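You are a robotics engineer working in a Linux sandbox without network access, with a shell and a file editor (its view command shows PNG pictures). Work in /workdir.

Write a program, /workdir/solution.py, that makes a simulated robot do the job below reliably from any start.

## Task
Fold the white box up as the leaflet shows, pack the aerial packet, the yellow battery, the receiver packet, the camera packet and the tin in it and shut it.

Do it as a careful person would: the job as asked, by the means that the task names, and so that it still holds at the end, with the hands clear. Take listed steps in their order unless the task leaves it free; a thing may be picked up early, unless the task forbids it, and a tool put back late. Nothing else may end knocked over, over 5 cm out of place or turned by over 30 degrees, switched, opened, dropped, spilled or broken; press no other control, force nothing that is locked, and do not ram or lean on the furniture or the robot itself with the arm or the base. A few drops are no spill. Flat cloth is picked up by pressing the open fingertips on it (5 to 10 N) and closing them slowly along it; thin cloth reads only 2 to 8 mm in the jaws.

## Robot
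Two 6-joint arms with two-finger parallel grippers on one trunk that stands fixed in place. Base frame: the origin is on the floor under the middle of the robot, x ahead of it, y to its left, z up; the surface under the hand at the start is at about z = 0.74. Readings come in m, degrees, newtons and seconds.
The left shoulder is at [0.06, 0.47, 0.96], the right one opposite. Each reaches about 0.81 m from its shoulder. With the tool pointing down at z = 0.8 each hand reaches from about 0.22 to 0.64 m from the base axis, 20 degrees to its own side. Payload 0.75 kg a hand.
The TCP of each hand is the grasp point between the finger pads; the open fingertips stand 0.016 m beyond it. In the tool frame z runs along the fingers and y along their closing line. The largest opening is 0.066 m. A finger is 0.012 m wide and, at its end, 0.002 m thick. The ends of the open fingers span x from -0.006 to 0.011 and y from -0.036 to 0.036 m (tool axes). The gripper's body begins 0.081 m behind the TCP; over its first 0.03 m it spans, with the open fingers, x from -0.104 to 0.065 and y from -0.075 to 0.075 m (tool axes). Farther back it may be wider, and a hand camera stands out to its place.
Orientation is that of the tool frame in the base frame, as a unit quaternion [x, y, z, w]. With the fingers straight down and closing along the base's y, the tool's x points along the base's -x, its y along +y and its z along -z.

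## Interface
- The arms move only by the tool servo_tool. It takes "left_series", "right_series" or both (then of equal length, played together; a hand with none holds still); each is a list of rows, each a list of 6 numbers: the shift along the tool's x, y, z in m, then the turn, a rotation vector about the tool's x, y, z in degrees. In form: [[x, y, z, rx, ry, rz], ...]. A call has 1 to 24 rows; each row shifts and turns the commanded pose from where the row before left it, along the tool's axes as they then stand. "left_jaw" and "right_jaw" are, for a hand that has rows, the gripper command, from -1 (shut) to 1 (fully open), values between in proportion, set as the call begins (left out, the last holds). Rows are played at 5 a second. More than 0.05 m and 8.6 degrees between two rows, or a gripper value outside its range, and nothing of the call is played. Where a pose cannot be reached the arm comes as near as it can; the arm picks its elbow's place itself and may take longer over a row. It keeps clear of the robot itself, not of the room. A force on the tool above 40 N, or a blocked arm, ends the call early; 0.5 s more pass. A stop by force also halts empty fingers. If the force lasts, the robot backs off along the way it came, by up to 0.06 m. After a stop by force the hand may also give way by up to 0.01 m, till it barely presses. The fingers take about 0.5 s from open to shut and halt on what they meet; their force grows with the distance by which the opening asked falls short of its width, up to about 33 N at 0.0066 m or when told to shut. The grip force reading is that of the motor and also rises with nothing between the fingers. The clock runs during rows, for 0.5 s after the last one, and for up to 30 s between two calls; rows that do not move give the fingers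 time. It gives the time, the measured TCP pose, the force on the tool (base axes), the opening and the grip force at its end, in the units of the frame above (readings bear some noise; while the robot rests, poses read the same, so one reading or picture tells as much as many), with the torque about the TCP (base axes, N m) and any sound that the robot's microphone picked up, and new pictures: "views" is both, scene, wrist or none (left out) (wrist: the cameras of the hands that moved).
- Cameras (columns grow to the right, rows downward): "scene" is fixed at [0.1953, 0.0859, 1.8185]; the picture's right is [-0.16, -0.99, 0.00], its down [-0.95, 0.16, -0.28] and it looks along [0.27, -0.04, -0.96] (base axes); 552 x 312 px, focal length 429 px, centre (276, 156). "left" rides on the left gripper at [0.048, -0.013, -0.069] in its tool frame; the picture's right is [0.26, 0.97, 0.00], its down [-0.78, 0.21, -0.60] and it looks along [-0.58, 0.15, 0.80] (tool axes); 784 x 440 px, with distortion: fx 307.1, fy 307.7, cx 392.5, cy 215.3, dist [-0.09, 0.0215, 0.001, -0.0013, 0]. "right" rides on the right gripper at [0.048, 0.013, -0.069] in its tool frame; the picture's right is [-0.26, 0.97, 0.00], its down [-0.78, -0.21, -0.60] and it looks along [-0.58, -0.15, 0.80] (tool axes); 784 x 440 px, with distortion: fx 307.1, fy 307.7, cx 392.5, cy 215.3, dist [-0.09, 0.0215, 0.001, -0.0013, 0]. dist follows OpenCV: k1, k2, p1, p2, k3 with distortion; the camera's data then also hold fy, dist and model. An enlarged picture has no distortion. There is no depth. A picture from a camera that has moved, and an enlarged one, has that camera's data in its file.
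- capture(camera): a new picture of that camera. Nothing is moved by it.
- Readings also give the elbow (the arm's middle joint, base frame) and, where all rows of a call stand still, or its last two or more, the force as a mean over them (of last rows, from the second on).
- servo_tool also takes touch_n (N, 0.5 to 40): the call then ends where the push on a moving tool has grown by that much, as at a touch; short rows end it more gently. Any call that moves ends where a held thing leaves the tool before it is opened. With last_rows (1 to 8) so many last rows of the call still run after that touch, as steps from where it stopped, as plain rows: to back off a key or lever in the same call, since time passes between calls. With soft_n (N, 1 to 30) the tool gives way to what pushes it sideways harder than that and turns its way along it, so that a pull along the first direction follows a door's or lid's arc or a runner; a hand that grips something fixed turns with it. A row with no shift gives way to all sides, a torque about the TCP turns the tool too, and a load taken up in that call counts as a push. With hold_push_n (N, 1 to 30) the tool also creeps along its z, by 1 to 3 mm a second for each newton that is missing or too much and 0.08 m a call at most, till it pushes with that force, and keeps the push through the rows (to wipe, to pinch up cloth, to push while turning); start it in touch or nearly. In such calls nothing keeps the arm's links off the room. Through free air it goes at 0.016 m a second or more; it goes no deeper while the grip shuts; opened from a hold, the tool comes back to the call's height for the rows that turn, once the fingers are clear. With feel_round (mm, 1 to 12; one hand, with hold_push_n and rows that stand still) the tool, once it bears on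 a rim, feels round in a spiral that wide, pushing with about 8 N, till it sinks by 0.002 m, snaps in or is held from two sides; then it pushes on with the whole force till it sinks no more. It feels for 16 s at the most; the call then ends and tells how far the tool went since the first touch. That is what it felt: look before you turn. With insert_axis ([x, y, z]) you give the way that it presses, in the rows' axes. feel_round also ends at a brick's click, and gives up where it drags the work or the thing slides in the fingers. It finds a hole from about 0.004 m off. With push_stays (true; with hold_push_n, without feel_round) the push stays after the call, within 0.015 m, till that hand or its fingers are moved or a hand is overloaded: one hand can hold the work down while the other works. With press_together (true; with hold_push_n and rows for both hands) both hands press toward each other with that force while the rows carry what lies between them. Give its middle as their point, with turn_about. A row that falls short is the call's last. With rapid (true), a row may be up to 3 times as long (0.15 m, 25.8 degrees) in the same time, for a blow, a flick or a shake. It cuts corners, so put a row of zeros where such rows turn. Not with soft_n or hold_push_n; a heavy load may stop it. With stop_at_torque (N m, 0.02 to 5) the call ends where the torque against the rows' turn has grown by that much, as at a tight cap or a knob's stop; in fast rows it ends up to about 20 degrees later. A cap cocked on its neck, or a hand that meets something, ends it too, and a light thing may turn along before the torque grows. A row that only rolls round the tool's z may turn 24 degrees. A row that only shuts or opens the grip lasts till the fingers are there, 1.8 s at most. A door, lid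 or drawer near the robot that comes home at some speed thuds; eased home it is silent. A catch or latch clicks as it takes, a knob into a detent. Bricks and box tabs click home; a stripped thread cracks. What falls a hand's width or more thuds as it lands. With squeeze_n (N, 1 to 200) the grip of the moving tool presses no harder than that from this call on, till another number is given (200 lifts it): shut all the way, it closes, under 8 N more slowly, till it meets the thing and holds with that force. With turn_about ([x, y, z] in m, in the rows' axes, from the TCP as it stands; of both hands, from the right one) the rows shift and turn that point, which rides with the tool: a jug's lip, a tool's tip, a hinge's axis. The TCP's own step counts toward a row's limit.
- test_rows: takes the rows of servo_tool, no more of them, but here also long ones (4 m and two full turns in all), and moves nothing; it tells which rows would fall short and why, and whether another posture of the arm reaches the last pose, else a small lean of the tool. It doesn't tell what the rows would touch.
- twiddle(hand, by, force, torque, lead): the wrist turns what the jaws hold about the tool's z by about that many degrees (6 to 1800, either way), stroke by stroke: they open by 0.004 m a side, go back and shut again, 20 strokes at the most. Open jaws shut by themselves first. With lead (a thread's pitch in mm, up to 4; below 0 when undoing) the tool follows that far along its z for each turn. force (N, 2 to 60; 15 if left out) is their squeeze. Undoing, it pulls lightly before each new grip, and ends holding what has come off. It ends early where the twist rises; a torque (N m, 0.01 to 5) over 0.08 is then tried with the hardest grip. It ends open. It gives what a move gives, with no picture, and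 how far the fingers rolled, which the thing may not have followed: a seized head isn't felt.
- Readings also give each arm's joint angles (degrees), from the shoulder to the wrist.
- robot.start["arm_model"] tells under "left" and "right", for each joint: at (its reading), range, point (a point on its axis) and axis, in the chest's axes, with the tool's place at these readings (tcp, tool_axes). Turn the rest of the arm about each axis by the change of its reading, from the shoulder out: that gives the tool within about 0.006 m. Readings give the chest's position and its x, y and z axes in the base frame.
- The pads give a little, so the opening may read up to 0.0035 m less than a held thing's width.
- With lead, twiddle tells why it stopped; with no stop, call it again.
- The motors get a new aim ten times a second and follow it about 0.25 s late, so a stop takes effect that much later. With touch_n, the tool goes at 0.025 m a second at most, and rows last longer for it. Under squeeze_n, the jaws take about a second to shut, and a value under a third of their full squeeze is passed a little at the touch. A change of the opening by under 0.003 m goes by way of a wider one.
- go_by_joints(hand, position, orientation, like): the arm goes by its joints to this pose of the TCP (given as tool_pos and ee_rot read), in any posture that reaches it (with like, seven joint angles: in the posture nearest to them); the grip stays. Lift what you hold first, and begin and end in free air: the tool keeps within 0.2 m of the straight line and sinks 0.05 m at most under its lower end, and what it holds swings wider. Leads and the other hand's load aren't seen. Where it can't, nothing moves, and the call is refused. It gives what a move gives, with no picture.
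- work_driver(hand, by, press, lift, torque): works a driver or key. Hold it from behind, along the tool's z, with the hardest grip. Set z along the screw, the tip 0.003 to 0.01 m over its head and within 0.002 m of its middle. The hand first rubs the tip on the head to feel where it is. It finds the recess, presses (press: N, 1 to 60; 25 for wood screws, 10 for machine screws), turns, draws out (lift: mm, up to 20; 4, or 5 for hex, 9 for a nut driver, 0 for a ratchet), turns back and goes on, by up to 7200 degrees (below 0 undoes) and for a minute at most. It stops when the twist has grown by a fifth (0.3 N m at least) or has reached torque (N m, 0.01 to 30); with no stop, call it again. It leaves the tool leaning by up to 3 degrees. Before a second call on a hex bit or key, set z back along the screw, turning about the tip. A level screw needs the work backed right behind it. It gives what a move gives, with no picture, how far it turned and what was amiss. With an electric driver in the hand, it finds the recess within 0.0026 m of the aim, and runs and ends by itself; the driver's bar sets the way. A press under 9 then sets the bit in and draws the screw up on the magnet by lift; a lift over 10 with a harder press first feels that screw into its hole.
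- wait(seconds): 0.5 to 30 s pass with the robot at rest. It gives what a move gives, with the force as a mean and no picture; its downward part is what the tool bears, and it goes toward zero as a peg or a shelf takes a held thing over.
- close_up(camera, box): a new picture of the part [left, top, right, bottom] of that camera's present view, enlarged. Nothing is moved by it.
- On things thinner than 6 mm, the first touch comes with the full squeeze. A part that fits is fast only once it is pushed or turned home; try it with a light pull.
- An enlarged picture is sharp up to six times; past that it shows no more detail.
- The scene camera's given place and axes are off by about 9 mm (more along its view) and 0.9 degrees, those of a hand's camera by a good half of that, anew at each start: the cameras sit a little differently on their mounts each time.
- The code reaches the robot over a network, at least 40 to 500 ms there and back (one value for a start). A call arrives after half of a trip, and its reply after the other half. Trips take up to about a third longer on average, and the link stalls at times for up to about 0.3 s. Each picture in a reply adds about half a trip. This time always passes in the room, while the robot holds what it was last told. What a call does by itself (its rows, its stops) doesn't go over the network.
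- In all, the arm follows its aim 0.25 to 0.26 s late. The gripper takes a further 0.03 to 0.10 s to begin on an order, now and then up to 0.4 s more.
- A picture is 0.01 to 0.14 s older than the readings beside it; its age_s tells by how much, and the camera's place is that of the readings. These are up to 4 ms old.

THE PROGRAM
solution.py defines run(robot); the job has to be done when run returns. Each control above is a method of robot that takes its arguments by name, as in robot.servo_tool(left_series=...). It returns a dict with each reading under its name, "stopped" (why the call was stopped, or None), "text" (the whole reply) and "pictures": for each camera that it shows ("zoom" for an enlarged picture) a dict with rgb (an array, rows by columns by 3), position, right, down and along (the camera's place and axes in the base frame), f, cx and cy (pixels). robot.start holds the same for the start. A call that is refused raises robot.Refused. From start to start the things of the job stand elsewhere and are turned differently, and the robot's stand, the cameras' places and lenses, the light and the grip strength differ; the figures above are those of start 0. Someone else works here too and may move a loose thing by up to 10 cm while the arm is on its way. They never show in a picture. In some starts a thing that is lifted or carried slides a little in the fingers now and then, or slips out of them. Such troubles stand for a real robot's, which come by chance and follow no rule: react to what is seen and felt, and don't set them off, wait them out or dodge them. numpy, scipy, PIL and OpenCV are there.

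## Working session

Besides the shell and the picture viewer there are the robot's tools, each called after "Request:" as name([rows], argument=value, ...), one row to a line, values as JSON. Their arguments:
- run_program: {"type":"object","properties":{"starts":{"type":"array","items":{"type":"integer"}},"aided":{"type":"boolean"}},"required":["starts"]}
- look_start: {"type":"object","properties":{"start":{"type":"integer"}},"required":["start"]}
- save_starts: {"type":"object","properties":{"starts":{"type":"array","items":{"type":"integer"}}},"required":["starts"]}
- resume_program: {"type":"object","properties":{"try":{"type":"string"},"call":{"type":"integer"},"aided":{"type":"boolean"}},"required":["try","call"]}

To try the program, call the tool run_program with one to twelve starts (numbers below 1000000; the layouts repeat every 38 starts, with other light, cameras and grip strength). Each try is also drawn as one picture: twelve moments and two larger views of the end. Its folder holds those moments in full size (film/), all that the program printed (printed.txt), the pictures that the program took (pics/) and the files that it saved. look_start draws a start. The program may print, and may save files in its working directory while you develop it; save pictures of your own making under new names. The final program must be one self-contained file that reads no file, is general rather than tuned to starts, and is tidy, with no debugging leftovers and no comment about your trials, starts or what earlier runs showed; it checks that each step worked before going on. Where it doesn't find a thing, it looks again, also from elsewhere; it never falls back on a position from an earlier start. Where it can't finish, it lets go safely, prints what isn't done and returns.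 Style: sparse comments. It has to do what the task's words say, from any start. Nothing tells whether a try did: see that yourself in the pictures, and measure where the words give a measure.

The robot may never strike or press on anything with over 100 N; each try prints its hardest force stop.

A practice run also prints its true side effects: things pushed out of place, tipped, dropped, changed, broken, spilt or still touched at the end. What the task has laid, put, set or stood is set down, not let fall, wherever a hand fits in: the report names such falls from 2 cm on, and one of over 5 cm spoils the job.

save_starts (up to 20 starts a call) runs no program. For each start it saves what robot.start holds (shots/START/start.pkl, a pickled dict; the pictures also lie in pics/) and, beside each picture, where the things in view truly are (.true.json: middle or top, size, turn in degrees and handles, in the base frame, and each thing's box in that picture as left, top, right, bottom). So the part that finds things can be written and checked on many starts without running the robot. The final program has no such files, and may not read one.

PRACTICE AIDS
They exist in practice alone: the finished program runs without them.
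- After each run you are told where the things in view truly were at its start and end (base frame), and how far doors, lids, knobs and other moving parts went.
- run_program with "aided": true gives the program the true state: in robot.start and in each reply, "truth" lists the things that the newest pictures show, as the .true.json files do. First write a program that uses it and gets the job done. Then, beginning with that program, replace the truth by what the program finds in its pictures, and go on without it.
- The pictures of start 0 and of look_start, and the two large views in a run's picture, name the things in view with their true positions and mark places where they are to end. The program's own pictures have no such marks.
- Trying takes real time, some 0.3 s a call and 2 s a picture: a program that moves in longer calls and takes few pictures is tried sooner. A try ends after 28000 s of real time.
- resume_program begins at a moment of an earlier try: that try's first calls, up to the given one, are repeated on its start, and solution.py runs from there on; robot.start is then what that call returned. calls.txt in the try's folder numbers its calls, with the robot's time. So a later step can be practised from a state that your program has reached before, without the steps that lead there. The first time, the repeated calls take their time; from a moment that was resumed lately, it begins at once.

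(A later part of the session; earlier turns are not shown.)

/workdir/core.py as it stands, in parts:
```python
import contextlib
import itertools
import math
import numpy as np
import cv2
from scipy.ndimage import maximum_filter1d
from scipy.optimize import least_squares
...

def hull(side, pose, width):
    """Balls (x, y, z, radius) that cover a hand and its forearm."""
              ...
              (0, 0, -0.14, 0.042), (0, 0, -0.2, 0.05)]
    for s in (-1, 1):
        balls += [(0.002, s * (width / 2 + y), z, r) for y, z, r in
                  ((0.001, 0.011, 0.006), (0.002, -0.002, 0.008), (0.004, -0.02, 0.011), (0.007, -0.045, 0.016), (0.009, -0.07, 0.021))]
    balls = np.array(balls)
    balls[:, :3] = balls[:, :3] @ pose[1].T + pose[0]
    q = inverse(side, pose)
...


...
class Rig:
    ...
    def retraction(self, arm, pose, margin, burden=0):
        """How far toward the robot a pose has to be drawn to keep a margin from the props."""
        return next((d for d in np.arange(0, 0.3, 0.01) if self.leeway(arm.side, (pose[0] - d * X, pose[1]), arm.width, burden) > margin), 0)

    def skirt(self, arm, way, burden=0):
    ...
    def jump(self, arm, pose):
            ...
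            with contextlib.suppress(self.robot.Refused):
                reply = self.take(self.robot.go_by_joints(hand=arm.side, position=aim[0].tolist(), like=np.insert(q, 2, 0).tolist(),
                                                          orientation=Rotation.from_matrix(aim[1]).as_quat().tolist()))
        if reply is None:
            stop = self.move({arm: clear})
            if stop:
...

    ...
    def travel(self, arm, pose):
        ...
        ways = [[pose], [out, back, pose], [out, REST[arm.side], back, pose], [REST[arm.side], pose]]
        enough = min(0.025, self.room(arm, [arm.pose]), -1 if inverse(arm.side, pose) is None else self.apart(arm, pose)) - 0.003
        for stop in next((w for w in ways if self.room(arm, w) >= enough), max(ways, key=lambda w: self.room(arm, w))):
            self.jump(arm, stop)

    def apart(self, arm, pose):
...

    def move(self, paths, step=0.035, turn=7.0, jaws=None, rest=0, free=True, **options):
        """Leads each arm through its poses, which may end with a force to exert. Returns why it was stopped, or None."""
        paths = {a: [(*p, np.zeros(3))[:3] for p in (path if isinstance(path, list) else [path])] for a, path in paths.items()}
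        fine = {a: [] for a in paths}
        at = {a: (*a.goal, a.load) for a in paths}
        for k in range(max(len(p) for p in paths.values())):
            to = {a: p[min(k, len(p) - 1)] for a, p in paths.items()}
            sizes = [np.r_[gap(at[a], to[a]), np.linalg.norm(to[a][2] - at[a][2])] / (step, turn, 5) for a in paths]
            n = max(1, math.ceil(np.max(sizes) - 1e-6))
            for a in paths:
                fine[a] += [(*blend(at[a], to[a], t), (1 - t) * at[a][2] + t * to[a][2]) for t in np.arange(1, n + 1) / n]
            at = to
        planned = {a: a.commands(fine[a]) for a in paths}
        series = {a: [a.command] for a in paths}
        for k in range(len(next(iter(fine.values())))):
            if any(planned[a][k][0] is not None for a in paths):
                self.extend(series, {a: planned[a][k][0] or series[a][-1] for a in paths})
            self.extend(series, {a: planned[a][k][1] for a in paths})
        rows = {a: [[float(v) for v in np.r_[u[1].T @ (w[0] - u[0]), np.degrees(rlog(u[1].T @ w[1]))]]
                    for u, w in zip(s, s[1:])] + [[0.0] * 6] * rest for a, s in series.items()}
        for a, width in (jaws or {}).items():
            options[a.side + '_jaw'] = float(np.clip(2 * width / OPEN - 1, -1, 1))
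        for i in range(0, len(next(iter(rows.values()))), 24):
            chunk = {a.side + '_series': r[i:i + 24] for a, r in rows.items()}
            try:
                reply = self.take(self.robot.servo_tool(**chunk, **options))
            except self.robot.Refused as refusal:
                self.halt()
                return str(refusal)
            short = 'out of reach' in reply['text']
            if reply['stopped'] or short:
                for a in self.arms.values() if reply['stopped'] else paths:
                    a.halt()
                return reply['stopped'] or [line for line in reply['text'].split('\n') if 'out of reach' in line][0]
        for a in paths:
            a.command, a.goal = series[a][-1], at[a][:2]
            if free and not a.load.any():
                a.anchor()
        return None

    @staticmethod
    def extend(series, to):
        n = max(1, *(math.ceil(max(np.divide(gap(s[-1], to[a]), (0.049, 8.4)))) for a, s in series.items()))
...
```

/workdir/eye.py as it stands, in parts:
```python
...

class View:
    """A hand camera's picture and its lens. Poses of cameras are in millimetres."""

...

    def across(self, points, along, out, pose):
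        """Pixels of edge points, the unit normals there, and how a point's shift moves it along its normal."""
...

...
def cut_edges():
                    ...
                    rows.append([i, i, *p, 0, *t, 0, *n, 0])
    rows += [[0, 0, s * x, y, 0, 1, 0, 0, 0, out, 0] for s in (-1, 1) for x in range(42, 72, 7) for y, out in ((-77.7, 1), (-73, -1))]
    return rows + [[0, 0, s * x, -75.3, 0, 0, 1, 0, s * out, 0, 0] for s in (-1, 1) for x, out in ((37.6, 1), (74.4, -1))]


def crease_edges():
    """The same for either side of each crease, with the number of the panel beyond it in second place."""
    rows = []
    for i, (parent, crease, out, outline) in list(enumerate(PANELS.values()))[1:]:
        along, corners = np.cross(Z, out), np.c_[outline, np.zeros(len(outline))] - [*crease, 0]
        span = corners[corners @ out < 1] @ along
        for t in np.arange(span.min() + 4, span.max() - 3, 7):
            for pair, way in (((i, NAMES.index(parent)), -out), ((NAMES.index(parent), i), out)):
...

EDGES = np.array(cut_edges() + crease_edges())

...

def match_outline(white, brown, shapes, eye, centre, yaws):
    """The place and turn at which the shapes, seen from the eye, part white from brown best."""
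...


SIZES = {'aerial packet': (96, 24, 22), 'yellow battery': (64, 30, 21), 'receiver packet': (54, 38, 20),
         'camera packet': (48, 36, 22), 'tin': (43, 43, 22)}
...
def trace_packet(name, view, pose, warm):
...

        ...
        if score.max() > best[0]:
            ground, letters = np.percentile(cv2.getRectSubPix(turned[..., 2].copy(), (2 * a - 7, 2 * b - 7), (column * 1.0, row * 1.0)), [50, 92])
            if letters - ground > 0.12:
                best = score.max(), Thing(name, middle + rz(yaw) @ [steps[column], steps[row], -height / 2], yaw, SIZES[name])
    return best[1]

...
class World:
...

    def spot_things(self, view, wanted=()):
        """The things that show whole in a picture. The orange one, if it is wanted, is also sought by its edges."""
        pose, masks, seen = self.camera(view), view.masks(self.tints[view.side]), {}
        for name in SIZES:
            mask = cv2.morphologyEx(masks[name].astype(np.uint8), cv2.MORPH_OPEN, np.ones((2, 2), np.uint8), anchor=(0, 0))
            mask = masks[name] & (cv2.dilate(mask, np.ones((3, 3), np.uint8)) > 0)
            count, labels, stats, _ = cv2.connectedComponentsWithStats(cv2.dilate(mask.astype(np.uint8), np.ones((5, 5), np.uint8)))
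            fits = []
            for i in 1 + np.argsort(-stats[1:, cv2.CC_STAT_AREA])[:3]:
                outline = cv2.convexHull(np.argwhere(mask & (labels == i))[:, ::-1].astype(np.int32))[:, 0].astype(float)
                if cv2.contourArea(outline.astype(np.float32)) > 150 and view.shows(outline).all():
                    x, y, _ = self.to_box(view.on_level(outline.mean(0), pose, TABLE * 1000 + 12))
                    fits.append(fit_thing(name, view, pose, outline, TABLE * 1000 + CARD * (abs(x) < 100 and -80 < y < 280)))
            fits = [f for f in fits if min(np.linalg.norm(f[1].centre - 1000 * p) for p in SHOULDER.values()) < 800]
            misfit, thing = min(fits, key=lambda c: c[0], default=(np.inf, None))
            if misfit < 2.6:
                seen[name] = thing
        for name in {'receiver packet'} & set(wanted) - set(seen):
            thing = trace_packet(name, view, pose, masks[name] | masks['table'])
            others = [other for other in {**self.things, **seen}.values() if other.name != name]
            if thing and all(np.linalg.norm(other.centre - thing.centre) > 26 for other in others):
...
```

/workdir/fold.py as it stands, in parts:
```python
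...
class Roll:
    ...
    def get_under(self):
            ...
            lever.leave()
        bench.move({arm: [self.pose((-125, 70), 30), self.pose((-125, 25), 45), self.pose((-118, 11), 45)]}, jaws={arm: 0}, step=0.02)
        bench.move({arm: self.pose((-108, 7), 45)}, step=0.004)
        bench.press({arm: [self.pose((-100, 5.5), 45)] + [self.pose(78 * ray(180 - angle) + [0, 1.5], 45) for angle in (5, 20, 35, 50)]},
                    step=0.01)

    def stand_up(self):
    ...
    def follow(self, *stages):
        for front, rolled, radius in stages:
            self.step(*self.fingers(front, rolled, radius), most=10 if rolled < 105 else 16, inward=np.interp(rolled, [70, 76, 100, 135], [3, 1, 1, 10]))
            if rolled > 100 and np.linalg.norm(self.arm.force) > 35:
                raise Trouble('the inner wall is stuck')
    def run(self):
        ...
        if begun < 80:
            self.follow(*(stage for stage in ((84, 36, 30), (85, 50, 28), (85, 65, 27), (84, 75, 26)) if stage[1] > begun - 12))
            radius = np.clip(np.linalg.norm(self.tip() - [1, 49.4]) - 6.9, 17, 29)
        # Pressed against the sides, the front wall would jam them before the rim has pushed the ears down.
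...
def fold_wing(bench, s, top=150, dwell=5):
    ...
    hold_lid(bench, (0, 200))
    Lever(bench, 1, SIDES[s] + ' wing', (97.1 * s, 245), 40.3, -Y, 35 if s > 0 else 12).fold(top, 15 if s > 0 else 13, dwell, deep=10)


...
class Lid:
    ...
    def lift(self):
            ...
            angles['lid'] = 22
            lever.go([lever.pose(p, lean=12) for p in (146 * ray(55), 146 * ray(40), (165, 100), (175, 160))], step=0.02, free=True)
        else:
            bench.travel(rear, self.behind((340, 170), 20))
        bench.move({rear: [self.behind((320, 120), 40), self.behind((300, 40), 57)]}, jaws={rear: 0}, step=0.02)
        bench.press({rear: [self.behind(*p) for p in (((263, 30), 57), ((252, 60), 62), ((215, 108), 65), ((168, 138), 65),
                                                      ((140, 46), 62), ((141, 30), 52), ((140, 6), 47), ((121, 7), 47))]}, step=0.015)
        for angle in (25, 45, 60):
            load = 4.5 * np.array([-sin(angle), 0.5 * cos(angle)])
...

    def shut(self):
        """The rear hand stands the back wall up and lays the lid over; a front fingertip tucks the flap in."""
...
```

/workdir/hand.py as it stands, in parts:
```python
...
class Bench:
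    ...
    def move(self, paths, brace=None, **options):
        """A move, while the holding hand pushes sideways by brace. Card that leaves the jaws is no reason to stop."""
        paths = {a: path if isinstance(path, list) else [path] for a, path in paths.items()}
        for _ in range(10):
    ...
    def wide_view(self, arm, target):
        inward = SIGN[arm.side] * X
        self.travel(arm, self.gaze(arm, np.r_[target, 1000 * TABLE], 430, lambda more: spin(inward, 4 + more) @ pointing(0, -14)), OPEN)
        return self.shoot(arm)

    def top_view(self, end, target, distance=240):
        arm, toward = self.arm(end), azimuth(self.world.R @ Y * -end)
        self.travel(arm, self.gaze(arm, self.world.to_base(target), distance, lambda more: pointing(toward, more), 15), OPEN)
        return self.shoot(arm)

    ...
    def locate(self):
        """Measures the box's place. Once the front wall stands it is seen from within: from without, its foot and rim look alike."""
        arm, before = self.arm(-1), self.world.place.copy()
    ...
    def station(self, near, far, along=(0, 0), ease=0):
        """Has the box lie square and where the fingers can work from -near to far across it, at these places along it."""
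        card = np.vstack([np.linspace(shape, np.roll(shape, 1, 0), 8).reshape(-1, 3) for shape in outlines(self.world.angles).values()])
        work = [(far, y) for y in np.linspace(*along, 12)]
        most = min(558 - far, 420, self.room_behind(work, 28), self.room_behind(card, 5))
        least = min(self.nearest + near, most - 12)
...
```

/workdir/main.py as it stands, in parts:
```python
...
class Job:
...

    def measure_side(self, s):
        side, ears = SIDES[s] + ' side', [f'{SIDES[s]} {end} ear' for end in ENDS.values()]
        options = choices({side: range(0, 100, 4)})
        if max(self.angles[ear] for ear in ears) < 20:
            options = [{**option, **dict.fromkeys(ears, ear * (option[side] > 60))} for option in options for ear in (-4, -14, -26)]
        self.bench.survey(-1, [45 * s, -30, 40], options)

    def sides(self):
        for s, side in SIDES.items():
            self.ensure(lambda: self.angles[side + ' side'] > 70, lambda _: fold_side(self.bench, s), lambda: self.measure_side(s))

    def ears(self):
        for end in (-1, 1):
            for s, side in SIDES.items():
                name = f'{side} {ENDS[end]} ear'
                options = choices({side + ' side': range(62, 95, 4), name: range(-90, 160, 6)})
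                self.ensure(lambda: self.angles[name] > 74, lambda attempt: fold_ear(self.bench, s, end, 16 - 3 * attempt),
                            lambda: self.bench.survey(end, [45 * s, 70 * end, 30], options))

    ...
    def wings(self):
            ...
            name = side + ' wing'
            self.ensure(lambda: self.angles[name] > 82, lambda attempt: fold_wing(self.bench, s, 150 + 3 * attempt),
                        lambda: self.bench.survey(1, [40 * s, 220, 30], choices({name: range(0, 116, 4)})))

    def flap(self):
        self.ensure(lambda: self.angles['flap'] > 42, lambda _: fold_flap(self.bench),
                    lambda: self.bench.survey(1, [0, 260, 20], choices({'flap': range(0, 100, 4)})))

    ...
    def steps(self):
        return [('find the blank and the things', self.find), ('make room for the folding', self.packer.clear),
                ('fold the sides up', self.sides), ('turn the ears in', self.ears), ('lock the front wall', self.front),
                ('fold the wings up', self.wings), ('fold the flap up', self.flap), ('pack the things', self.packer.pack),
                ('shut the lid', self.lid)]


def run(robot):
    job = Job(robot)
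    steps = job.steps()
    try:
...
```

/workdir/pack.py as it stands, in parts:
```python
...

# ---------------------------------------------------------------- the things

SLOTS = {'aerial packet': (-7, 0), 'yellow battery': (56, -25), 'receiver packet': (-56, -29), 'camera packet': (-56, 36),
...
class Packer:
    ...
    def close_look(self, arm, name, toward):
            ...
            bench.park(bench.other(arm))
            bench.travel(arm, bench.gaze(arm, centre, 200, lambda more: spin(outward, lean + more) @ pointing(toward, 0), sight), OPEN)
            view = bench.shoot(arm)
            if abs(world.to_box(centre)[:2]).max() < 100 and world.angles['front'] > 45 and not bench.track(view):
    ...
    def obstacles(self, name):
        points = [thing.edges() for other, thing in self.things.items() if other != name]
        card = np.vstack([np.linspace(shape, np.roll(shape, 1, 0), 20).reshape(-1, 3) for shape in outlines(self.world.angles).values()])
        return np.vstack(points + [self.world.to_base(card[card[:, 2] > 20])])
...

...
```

```bash
cd /workdir && python3 - <<'E'
from ed import *
# ---- core
sub('core.py','import contextlib\nimport itertools\nimport math\nimport numpy as np\nimport cv2\n','''"""Folds a card box from its flat blank, packs five things in it and shuts it.

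The hand cameras fit a model of the blank's edges; that gives the box's place, its crease angles and the arms' own
errors. Tool poses are in metres, the box and the things in millimetres, angles in degrees.
"""
import contextlib
import itertools
import math

import cv2
import numpy as np
''')
sub('core.py','''    for s in (-1, 1):
        balls += [(0.002, s * (width / 2 + y), z, r) for y, z, r in
                  ((0.001, 0.011, 0.006), (0.002, -0.002, 0.008), (0.004, -0.02, 0.011), (0.007, -0.045, 0.016), (0.009, -0.07, 0.021))]
    balls = np.array(balls)
''','''    finger = [(0.001, 0.011, 0.006), (0.002, -0.002, 0.008), (0.004, -0.02, 0.011), (0.007, -0.045, 0.016),
              (0.009, -0.07, 0.021)]
    balls = np.array(balls + [(0.002, s * (width / 2 + y), z, r) for s in (-1, 1) for y, z, r in finger])
''')
sub('core.py','''        return next((d for d in np.arange(0, 0.3, 0.01) if self.leeway(arm.side, (pose[0] - d * X, pose[1]), arm.width, burden) > margin), 0)
''','''        for shift in np.arange(0, 0.3, 0.01):
            if self.leeway(arm.side, (pose[0] - shift * X, pose[1]), arm.width, burden) > margin:
                return shift
        return 0
''')
sub('core.py','''                reply = self.take(self.robot.go_by_joints(hand=arm.side, position=aim[0].tolist(), like=np.insert(q, 2, 0).tolist(),
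                                                          orientation=Rotation.from_matrix(aim[1]).as_quat().tolist()))
''','''                reply = self.take(self.robot.go_by_joints(
                    hand=arm.side, position=aim[0].tolist(), like=np.insert(q, 2, 0).tolist(),
                    orientation=Rotation.from_matrix(aim[1]).as_quat().tolist()))
''')
sub('core.py','''        enough = min(0.025, self.room(arm, [arm.pose]), -1 if inverse(arm.side, pose) is None else self.apart(arm, pose)) - 0.003
        for stop in next((w for w in ways if self.room(arm, w) >= enough), max(ways, key=lambda w: self.room(arm, w))):
            self.jump(arm, stop)
''','''        at_end = -1 if inverse(arm.side, pose) is None else self.apart(arm, pose)
        enough = min(0.025, self.room(arm, [arm.pose]), at_end) - 0.003
        rooms = [min(self.room(arm, way), enough) for way in ways]
        for waypoint in ways[np.argmax(rooms)]:
            self.jump(arm, waypoint)
''')
between('core.py','    def move(self, paths, step=0.035','    @staticmethod\n    def extend','''    def move(self, paths, step=0.035, turn=7.0, jaws=None, rest=0, free=True, **options):
        """Leads each arm through its poses, which may end with a force to exert. Returns why it stopped, or None."""
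        steps = self.subdivide(paths, step, turn)
        planned = {arm: arm.commands(steps[arm]) for arm in paths}
        series = {arm: [arm.command] for arm in paths}
        for commands in zip(*planned.values()):
            if any(slack is not None for slack, _ in commands):
                self.extend(series, {arm: slack or series[arm][-1] for arm, (slack, _) in zip(paths, commands)})
            self.extend(series, {arm: command for arm, (_, command) in zip(paths, commands)})
        for arm, width in (jaws or {}).items():
            options[arm.side + '_jaw'] = float(np.clip(2 * width / OPEN - 1, -1, 1))
        stop = self.play(series, rest, options)
        for arm in () if stop else paths:
            arm.command, arm.goal = series[arm][-1], steps[arm][-1][:2]
            if free and not arm.load.any():
                arm.anchor()
        return stop

    @staticmethod
    def subdivide(paths, step, turn):
        """The paths in equally many short steps, each a position, a turn and a force."""
        paths = {arm: [(*pose, np.zeros(3))[:3] for pose in listed(path)] for arm, path in paths.items()}
        steps, at = {arm: [] for arm in paths}, {arm: (*arm.goal, arm.load) for arm in paths}
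        for k in range(max(map(len, paths.values()))):
            to = {arm: path[min(k, len(path) - 1)] for arm, path in paths.items()}
            sizes = [(*gap(at[arm], to[arm]), np.linalg.norm(to[arm][2] - at[arm][2])) for arm in paths]
            n = max(1, math.ceil(np.divide(sizes, (step, turn, 5)).max() - 1e-6))
            for arm in paths:
                steps[arm] += [(*blend(at[arm], to[arm], t), (1 - t) * at[arm][2] + t * to[arm][2])
                               for t in np.arange(1, n + 1) / n]
            at = to
        return steps

    def play(self, series, rest, options):
        rows = {arm: [np.r_[a[1].T @ (b[0] - a[0]), np.degrees(rlog(a[1].T @ b[1]))].tolist()
                      for a, b in zip(poses, poses[1:])] + [[0.0] * 6] * rest for arm, poses in series.items()}
        for i in range(0, max(map(len, rows.values())), 24):
            chunk = {arm.side + '_series': rows[arm][i:i + 24] for arm in rows}
            try:
                reply = self.take(self.robot.servo_tool(**chunk, **options))
            except self.robot.Refused as refusal:
                self.halt()
                return str(refusal)
            short = [line for line in reply['text'].split('\\n') if 'out of reach' in line]
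            if reply['stopped'] or short:
                for arm in self.arms.values() if reply['stopped'] else rows:
                    arm.halt()
                return reply['stopped'] or short[0]
        return None

''')
sub('core.py','def hull(side','''def listed(path):
    return path if isinstance(path, list) else [path]


def hull(side''')
sub('hand.py',"paths = {a: path if isinstance(path, list) else [path] for a, path in paths.items()}","paths = {a: listed(path) for a, path in paths.items()}")
# ---- eye
sub('eye.py','def match_outline(','''def border_points(angles, count):
    """So many points along each side of each panel."""
    return np.vstack([np.linspace(shape, np.roll(shape, 1, 0), count).reshape(-1, 3)
                      for shape in outlines(angles).values()])


def match_outline(''')
sub('hand.py',"        card = np.vstack([np.linspace(shape, np.roll(shape, 1, 0), 8).reshape(-1, 3) for shape in outlines(self.world.angles).values()])\n        work = [(far, y) for y in np.linspace(*along, 12)]\n",
 "        card, work = border_points(self.world.angles, 8), [(far, y) for y in np.linspace(*along, 12)]\n")
sub('pack.py',"np.vstack([np.linspace(shape, np.roll(shape, 1, 0), 20).reshape(-1, 3) for shape in outlines(self.world.angles).values()])","border_points(self.world.angles, 20)")
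sub('eye.py','''            ground, letters = np.percentile(cv2.getRectSubPix(turned[..., 2].copy(), (2 * a - 7, 2 * b - 7), (column * 1.0, row * 1.0)), [50, 92])
            if letters - ground > 0.12:
                best = score.max(), Thing(name, middle + rz(yaw) @ [steps[column], steps[row], -height / 2], yaw, SIZES[name])
''','''            top = cv2.getRectSubPix(turned[..., 2].copy(), (2 * a - 7, 2 * b - 7), (float(column), float(row)))
            ground, letters = np.percentile(top, [50, 92])
            if letters - ground > 0.12:
                centre = middle + rz(yaw) @ [steps[column], steps[row], -height / 2]
                best = score.max(), Thing(name, centre, yaw, SIZES[name])
''')
between('eye.py','    def spot_things(',None,'''    def spot_things(self, view, wanted=()):
        """The things that show whole in a picture. The orange one, if it is wanted, is also sought by its edges."""
        pose, masks, seen = self.camera(view), view.masks(self.tints[view.side]), {}
        for name in SIZES:
            fits = []
            for outline in view.patches(masks[name]):
                x, y, _ = self.to_box(view.on_level(outline.mean(0), pose, TABLE * 1000 + 12))
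                level = TABLE * 1000 + CARD * (abs(x) < 100 and -80 < y < 280)
                misfit, thing = fit_thing(name, view, pose, outline, level)
                if misfit < 2.6 and min(np.linalg.norm(thing.centre - 1000 * p) for p in SHOULDER.values()) < 800:
                    fits.append((misfit, thing))
            if fits:
                seen[name] = min(fits, key=lambda c: c[0])[1]
        for name in {'receiver packet'} & set(wanted) - set(seen):
            thing = trace_packet(name, view, pose, masks[name] | masks['table'])
            others = [other for other in {**self.things, **seen}.values() if other.name != name]
            if thing and all(np.linalg.norm(other.centre - thing.centre) > 26 for other in others):
                seen[name] = thing
        return seen
''')
sub('eye.py','    def across(self, points','''    def patches(self, mask):
        """The outlines of a mask's largest patches that show whole."""
        solid = cv2.morphologyEx(mask.astype(np.uint8), cv2.MORPH_OPEN, np.ones((2, 2), np.uint8), anchor=(0, 0))
        mask = mask & (grown(solid, 3) > 0)
        _, labels, stats, _ = cv2.connectedComponentsWithStats(grown(mask, 5))
        for i in 1 + np.argsort(-stats[1:, cv2.CC_STAT_AREA])[:3]:
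            outline = cv2.convexHull(np.argwhere(mask & (labels == i))[:, ::-1].astype(np.int32))[:, 0]
            if cv2.contourArea(outline) > 150 and self.shows(outline).all():
                yield outline.astype(float)

    def across(self, points''')
sub('eye.py','class View:','''def grown(mask, size):
    return cv2.dilate(mask.astype(np.uint8), np.ones((size, size), np.uint8))


class View:''')
sub('pack.py',"(cv2.dilate(area.astype(np.uint8), np.ones((5, 5), np.uint8)) > 0 for area in (needed, wanted))","grown(needed, 5) > 0, grown(wanted, 5) > 0")
sub('eye.py','''    rows += [[0, 0, s * x, y, 0, 1, 0, 0, 0, out, 0] for s in (-1, 1) for x in range(42, 72, 7) for y, out in ((-77.7, 1), (-73, -1))]
    return rows + [[0, 0, s * x, -75.3, 0, 0, 1, 0, s * out, 0, 0] for s in (-1, 1) for x, out in ((37.6, 1), (74.4, -1))]
''','''    return rows


def slot_edges():
    """The same for the two slots in the floor."""
    sides = [[0, 0, s * x, y, 0, *X, 0, out, 0]
             for s in (-1, 1) for x in range(42, 72, 7) for y, out in ((-77.7, 1), (-73, -1))]
    ends = [[0, 0, s * x, -75.3, 0, *Y, s * out, 0, 0] for s in (-1, 1) for x, out in ((37.6, 1), (74.4, -1))]
    return sides + ends
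''')
sub('eye.py','np.array(cut_edges() + crease_edges())','np.array(cut_edges() + slot_edges() + crease_edges())')
sub('eye.py',"SIZES = {'aerial","# ---------------------------------------------------------------- the things and the props\n\nSIZES = {'aerial")
sub('pack.py',"# ---------------------------------------------------------------- the things\n","# ---------------------------------------------------------------- packing\n")
# ---- hand
sub('hand.py','''        inward = SIGN[arm.side] * X
        self.travel(arm, self.gaze(arm, np.r_[target, 1000 * TABLE], 430, lambda more: spin(inward, 4 + more) @ pointing(0, -14)), OPEN)
''','''        inward, target = SIGN[arm.side] * X, np.r_[target, 1000 * TABLE]
        self.travel(arm, self.gaze(arm, target, 430, lambda more: spin(inward, 4 + more) @ pointing(0, -14)), OPEN)
''')
sub('hand.py','''        arm, toward = self.arm(end), azimuth(self.world.R @ Y * -end)
        self.travel(arm, self.gaze(arm, self.world.to_base(target), distance, lambda more: pointing(toward, more), 15), OPEN)
''','''        arm, toward, target = self.arm(end), azimuth(self.world.R @ Y * -end), self.world.to_base(target)
        self.travel(arm, self.gaze(arm, target, distance, lambda more: pointing(toward, more), 15), OPEN)
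''')
sub('hand.py','''"""Measures the box's place. Once the front wall stands it is seen from within: from without, its foot and rim look alike."""''',
 '''"""Measures the box's place. A standing front wall is seen from within, where its foot and rim differ."""''')
# ---- fold
sub('fold.py','''            self.step(*self.fingers(front, rolled, radius), most=10 if rolled < 105 else 16, inward=np.interp(rolled, [70, 76, 100, 135], [3, 1, 1, 10]))
''','''            inward = np.interp(rolled, [70, 76, 100, 135], [3, 1, 1, 10])
            self.step(*self.fingers(front, rolled, radius), most=10 if rolled < 105 else 16, inward=inward)
''')
sub('fold.py','''            self.follow(*(stage for stage in ((84, 36, 30), (85, 50, 28), (85, 65, 27), (84, 75, 26)) if stage[1] > begun - 12))
''','''            stages = (84, 36, 30), (85, 50, 28), (85, 65, 27), (84, 75, 26)
            self.follow(*(stage for stage in stages if stage[1] > begun - 12))
''')
sub('fold.py','''    Lever(bench, 1, SIDES[s] + ' wing', (97.1 * s, 245), 40.3, -Y, 35 if s > 0 else 12).fold(top, 15 if s > 0 else 13, dwell, deep=10)
''','''    lever = Lever(bench, 1, SIDES[s] + ' wing', (97.1 * s, 245), 40.3, -Y, 35 if s > 0 else 12)
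    lever.fold(top, 15 if s > 0 else 13, dwell, deep=10)
''')
sub('fold.py','''        bench.move({arm: [self.pose((-125, 70), 30), self.pose((-125, 25), 45), self.pose((-118, 11), 45)]}, jaws={arm: 0}, step=0.02)
        bench.move({arm: self.pose((-108, 7), 45)}, step=0.004)
        bench.press({arm: [self.pose((-100, 5.5), 45)] + [self.pose(78 * ray(180 - angle) + [0, 1.5], 45) for angle in (5, 20, 35, 50)]},
                    step=0.01)
''','''        way = [self.pose((-125, 70), 30), self.pose((-125, 25), 45), self.pose((-118, 11), 45)]
        bench.move({arm: way}, jaws={arm: 0}, step=0.02)
        bench.move({arm: self.pose((-108, 7), 45)}, step=0.004)
        places = [(-100, 5.5)] + [78 * ray(180 - angle) + [0, 1.5] for angle in (5, 20, 35, 50)]
        bench.press({arm: [self.pose(place, 45) for place in places]}, step=0.01)
''')
sub('fold.py','''            lever.go([lever.pose(p, lean=12) for p in (146 * ray(55), 146 * ray(40), (165, 100), (175, 160))], step=0.02, free=True)
''','''            places = 146 * ray(55), 146 * ray(40), (165, 100), (175, 160)
            lever.go([lever.pose(place, lean=12) for place in places], step=0.02, free=True)
''')
sub('fold.py','''        bench.press({rear: [self.behind(*p) for p in (((263, 30), 57), ((252, 60), 62), ((215, 108), 65), ((168, 138), 65),
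                                                      ((140, 46), 62), ((141, 30), 52), ((140, 6), 47), ((121, 7), 47))]}, step=0.015)
''','''        way = [((263, 30), 57), ((252, 60), 62), ((215, 108), 65), ((168, 138), 65),
               ((140, 46), 62), ((141, 30), 52), ((140, 6), 47), ((121, 7), 47)]
        bench.press({rear: [self.behind(place, lean) for place, lean in way]}, step=0.015)
''')
between('fold.py','    def shut(self):',None,'''    def lay_over(self):
        """The rear hand stands the back wall up and tips the lid forward, while a front fingertip stays the box."""
        bench, rear, front = self.bench, self.rear, self.front
        bench.travel(front, self.before((-125, 110), 50), 0)
        bench.move({front: [self.before((-105, 42), 50), self.before((-84, 42), 50)]}, step=0.02)
        if bench.where(rear)[2] > 60:
            bench.travel(rear, self.behind((330, 130), 40), 0)
            bench.move({rear: [self.behind((290, 58), 60), self.behind((220, 32), 60)]}, step=0.02)
        bench.move({rear: [self.behind((175, 30), 60), self.behind((185, 22), 72, OPEN)]}, jaws={rear: OPEN}, step=0.02)
        stages = [((135, 18), 72, 0), ((120, 20), 73, 2), ((108, 24), 75, 4), ((96, 28), 77, 6), ((83, 31), 78, 6),
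                  ((83, 33), 55, 6), ((83, 34), 35, 6), ((87, 35), 35, 0)]
        for place, lean, push in stages:
            bench.press({rear: self.behind(place, lean, OPEN, (-push, -2 * (lean < 50))),
                         front: self.before((-84, 42), 50, load=(0.8 * push, 0))}, turn=4)

    def tuck(self):
        """A front fingertip bends the flap in and carries it down behind the front wall."""
        bench, rear, front = self.bench, self.rear, self.front
        way = [self.before((-125, 44), 50), self.before((-120, 130), 63, 36), self.before(self.on_flap(56, 52), 63, 36)]
        bench.move({front: way}, jaws={front: 36}, step=0.02)
        stages = [(self.on_flap(69, 52), 0, 35), (self.on_flap(69, 72), 3, 35), (self.on_flap(70, 88), 6, 34),
                  (self.on_flap(71, 97), 8, 33), ((-66, 70), 11, 32), ((-66, 62), 11, 28), ((-66, 55), 11, 24)]
        for place, push, lean in stages:
            bench.press({front: self.before(place, 63, 36, (push, -1 - 2 * (push > 10))),
                         rear: self.behind((85, 35), lean, OPEN, (-0.7 * push, -2))}, step=0.004, turn=4)
        bench.press({front: self.before((-74, 57), 63, 36), rear: self.behind((87, 34), 23, OPEN, (0, -4))}, step=0.004)
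        bench.move({front: [self.before((-95, 70), 60, 36), self.before((-100, 110), 40)]}, step=0.015)

    def shut(self):
        bench, rear, front = self.bench, self.rear, self.front
        self.lay_over()
        self.tuck()
        way = [self.before((-55, height), 40, load=(0, -push)) for height, push in ((95, 0), (56, 4), (51, 10))]
        bench.press({front: way}, jaws={front: 0})
        bench.world.angles.update(back=88, lid=92, flap=88)
        bench.move({rear: [self.behind((95, 45), 19, OPEN), self.behind((100, 110), 19, OPEN)]}, step=0.015)
        bench.move({front: [self.before((-55, 58), 40), self.before((-55, 120), 40)]}, step=0.01)
        bench.park(rear)
''')
# ---- pack
sub('pack.py','''            bench.travel(arm, bench.gaze(arm, centre, 200, lambda more: spin(outward, lean + more) @ pointing(toward, 0), sight), OPEN)
''','''            pose = bench.gaze(arm, centre, 200, lambda more: spin(outward, lean + more) @ pointing(toward, 0), sight)
            bench.travel(arm, pose, OPEN)
''')
sub('pack.py','''        way = [drawn_in(arm.side, (np.r_[p[:2], pose[0][2] + height], R)) for p, R in rig.sweep(arm, (pose[0] + height * Z, pose[1]))]
''','''        above = pose[0] + height * Z
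        way = [drawn_in(arm.side, (np.r_[p[:2], above[2]], R)) for p, R in rig.sweep(arm, (above, pose[1]))]
''')
sub('pack.py','''            if np.linalg.norm(swept[:, None] - obstacles, axis=2).min() > 7 and all(self.cost(arm, p, 0, obstacles) < 99 for p in way):
''','''            room = np.linalg.norm(swept[:, None] - obstacles, axis=2).min()
            if room > 7 and all(self.cost(arm, pose, 0, obstacles) < 99 for pose in way):
''')
# ---- main
between('main.py','    def measure_side(','    def ears(','''    def measure_side(self, s):
        side, ears = SIDES[s] + ' side', [f'{SIDES[s]} {end} ear' for end in ENDS.values()]
        options = choices({side: range(0, 100, 4)})
        if max(self.angles[ear] for ear in ears) < 20:
            options = [{**option, **dict.fromkeys(ears, ear * (option[side] > 60))}
                       for option in options for ear in (-4, -14, -26)]
        self.bench.survey(-1, [45 * s, -30, 40], options)

    def sides(self, least=70, **how):
        for s, side in SIDES.items():
            self.ensure(lambda: self.angles[side + ' side'] > least,
                        lambda _: fold_side(self.bench, s, **how),
                        lambda: self.measure_side(s))

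''')
sub('main.py','''        for s, side in SIDES.items():
            self.ensure(lambda: self.angles[side + ' side'] > 78, lambda _: fold_side(self.bench, s, 92, None), lambda: self.measure_side(s))
''','''        self.sides(78, top=92, wanted=None)
''')
sub('main.py',"self.ensure(lambda: self.angles[name] > 74, lambda attempt: fold_ear","self.ensure(lambda: self.angles[name] > 74,\n                            lambda attempt: fold_ear")
sub('main.py',"self.ensure(lambda: self.angles[name] > 82, lambda attempt: fold_wing","self.ensure(lambda: self.angles[name] > 82,\n                        lambda attempt: fold_wing")
sub('main.py',"self.ensure(lambda: self.angles['flap'] > 42, lambda _: fold_flap","self.ensure(lambda: self.angles['flap'] > 42,\n                    lambda _: fold_flap")
between('main.py',"        return [('find the blank",'\n\n\ndef run','''        return [('find the blank and the things', self.find),
                ('make room for the folding', self.packer.clear),
                ('fold the sides up', self.sides),
                ('turn the ears in', self.ears),
                ('lock the front wall', self.front),
                ('fold the wings up', self.wings),
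                ('fold the flap up', self.flap),
                ('pack the things', self.packer.pack),
                ('shut the lid', self.lid)]''')
E
awk 'length>120 {print FILENAME":"FNR":"$0}' core.py box.py eye.py hand.py fold.py pack.py main.py
```

```text
core.py:103:    q1 = math.degrees(math.atan2(math.hypot(w[0], w[1]), w[2]) - math.acos((d * d + a * a - FORE ** 2) / (2 * a * d)) - off)
core.py:207:        return np.linalg.lstsq(self.levers(self.joints, point) / self.FRICTION[:, None], torques / self.FRICTION, rcond=None)[0]
core.py:231:        """For each wanted pose and push: a command that takes up the play (or None), and the command that gets there."""
eye.py:32:        bent = np.stack([x * g + 2 * p1 * x * y + p2 * (r + 2 * x * x), y * g + p1 * (r + 2 * y * y) + 2 * p2 * x * y], -1)
eye.py:117:    """The hand camera's pose in the tool frame, from the outline of the fingers, after the number of points that fit it."""
eye.py:121:        for start, way, length, normal in (((-0.4, 0, 15.8), (1, 0, 0), 7, Z), ((-2.6, 0.2, 13.8), (-0.37, 0.1, -1), 20, -X),
eye.py:124:            points += [np.multiply(start, [1, y, 1]) + [0, y * width * 500, 0] + t * way for t in np.linspace(0, length, 8)]
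eye.py:215:            covered |= (t > 0) & (t < 0.995) & (MASKS[i, hit[:, 1], hit[:, 0]] > 0) & (owners is None or (owners != i).all(1))
eye.py:233:        shown = ((points - pose[0]) @ pose[1][:, 2] > 0.45 * far) & view.shows(view.project(points, pose)) & ~among(owner, skip)
eye.py:235:        shown[shown] = ~hidden(points[shown], pose[0], self.frames, owners[shown]) & ~behind(points[shown], pose[0], balls)
eye.py:246:            J.append(np.radians((np.cross(axis, self.points - pivot) * self.slopes).sum(1) * among(self.owner, [name]))[:, None])
eye.py:256:        edge = (outer - brown[:, :-6] > 0.2) & (blue[:, :-6] > 45) & (blue[:, :-6] > 1.25 * blue[:, 5:-1]) & (v[:, 5:-1, 0] > 40)
eye.py:321:GRID = np.stack(np.meshgrid(np.arange(0, 900, CELL), np.arange(-700, 700, CELL), [TABLE * 1000], indexing='ij'), -1)[:, :, 0]
eye.py:445:    """A block on the table that is not to be touched. Its place is the middle of its front foot (mm, base frame) and its turn."""
eye.py:462:        return (self.foot + 72 * self.R[:, 2] - 33 * X + np.linspace(-0.5, 0.5, 60)[:, None] * self.size[1] * self.R[:, 1])[:, :2]
eye.py:510:                thing.centre, thing.yaw = rz(self.place[2]) @ local + [*self.place[:2], 0], thing.yaw + self.place[2] - before[2]
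eye.py:529:        return Fit(view, place, cover, {**self.angles, **(angles or {})}, doubt or {}, self.other_hand(view), guess, skip)
eye.py:544:        best = sorted(options, key=lambda o: surprise(o) - Edges(view, fixed.pose, {**self.angles, **o}, balls).support())[:3]
eye.py:560:        return match_outline(white, brown, shapes, pose[0], np.r_[rough[:2], TABLE * 1000], rough[2] + np.arange(-4, 5, 2))
eye.py:571:        """The prop whose sheet shows best as white within brown, and the length of border (in points) that bears it out."""
hand.py:163:        """The pose from which a point (base frame) shows above the open fingers; turn(more) leans more to reach farther."""
hand.py:296:        """Has the box lie square and where the fingers can work from -near to far across it, at these places along it."""
hand.py:304:            if least - 2 * slack <= x <= most + 2 * slack and abs(y - goal[1]) < 11 + 2 * slack and abs(yaw) < 3 + slack:
hand.py:331:            return {arm: ((np.r_[place[:2], 1000 * TABLE + height] + turn @ point) / 1000 - R @ TIP, R, -pushes[arm] * Z)
fold.py:62:        """Lifts the edge by friction, pushing on it with the wanted force and giving way along it; False if it slipped."""
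fold.py:93:        return [self.pose((self.length - deep) * ray(angle) + [0, 3], lean=lean(angle)) for angle in np.arange(top - 15, 55, -15)]
fold.py:158:    behind = [(101.5 - 42 * sin(angle), 78.3 + 42 * cos(angle)) for angle in np.linspace(min(angles[name], -4) - 26, 0, 4)]
fold.py:182:    """Rolls the front wall over its ears and pinches the tabs into their slots. Places are (inward, up) from its crease."""
fold.py:198:            self.bench.press({self.arm: self.pose(leading, lean, width, self.load)}, brace=-brace * Y, jaws={self.arm: width})
fold.py:210:        return leading, [0, 1.5] + np.interp(rolled, [45, 90, 135, 150], [36, 33, 25, 20]) * ray(up) + 1.8 * ray(up + 90)
fold.py:291:        self.follow(*((front, rolled, np.interp(rolled, [101, 150], [radius, 33])) for front, rolled in stages if rolled > min(begun - 12, 100)))
fold.py:334:        """The lid's crease is the weaker one, so the back wall needs a finger of its own, wedged under the lid's hinge."""
pack.py:5:SLOTS = {'aerial packet': (-7, 0), 'yellow battery': (56, -25), 'receiver packet': (-56, -29), 'camera packet': (-56, 36),
pack.py:79:        """The cheapest way to take a thing to one of the places(arm, turn), each a cost, a point and the tool's azimuth."""
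pack.py:93:                            best = min(best, (total, (arm, turn, take, opening, width, put, point, toward)), key=lambda c: c[0])
pack.py:103:        """A straight move. In a stretched arm the joints' own friction may read as a push, so there a stop is not final."""
pack.py:111:        """Goes down to a pose or a touch, taking out the arm's error on the way; returns why it was stopped early, or None."""
pack.py:171:        arm = min(bench.rig.arms.values(), key=lambda a: np.linalg.norm(1000 * SHOULDER[a.side] - self.things[name].centre))
pack.py:190:        """The cells of the table that the blank and the fingers will need; and with them those that a hand's body may brush."""
pack.py:226:        return lambda arm, turn: [(cost, point, yaw + turn + flip) for cost, point, yaw in spots[arm] for flip in (0, 180)]
pack.py:253:            close = [name for name, thing in self.things.items() if name in untried and self.in_area(wanted, thing.edges())]
pack.py:255:                self.bench.attempt(lambda: any(self.transfer(name, self.table_places(name, barred, shunned)) for name in names)
main.py:50:        options = [dict(front=a, rim=min(b, 45), inner=max(0, b - 45)) for a in range(0, 70, 6) for b in range(0, 130, 12)]
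main.py:86:        options = [dict(back=a, lid=b, flap=88 if a + b > 160 else 48) for a in range(0, 91, 6) for b in range(0, 97, 6)]
```

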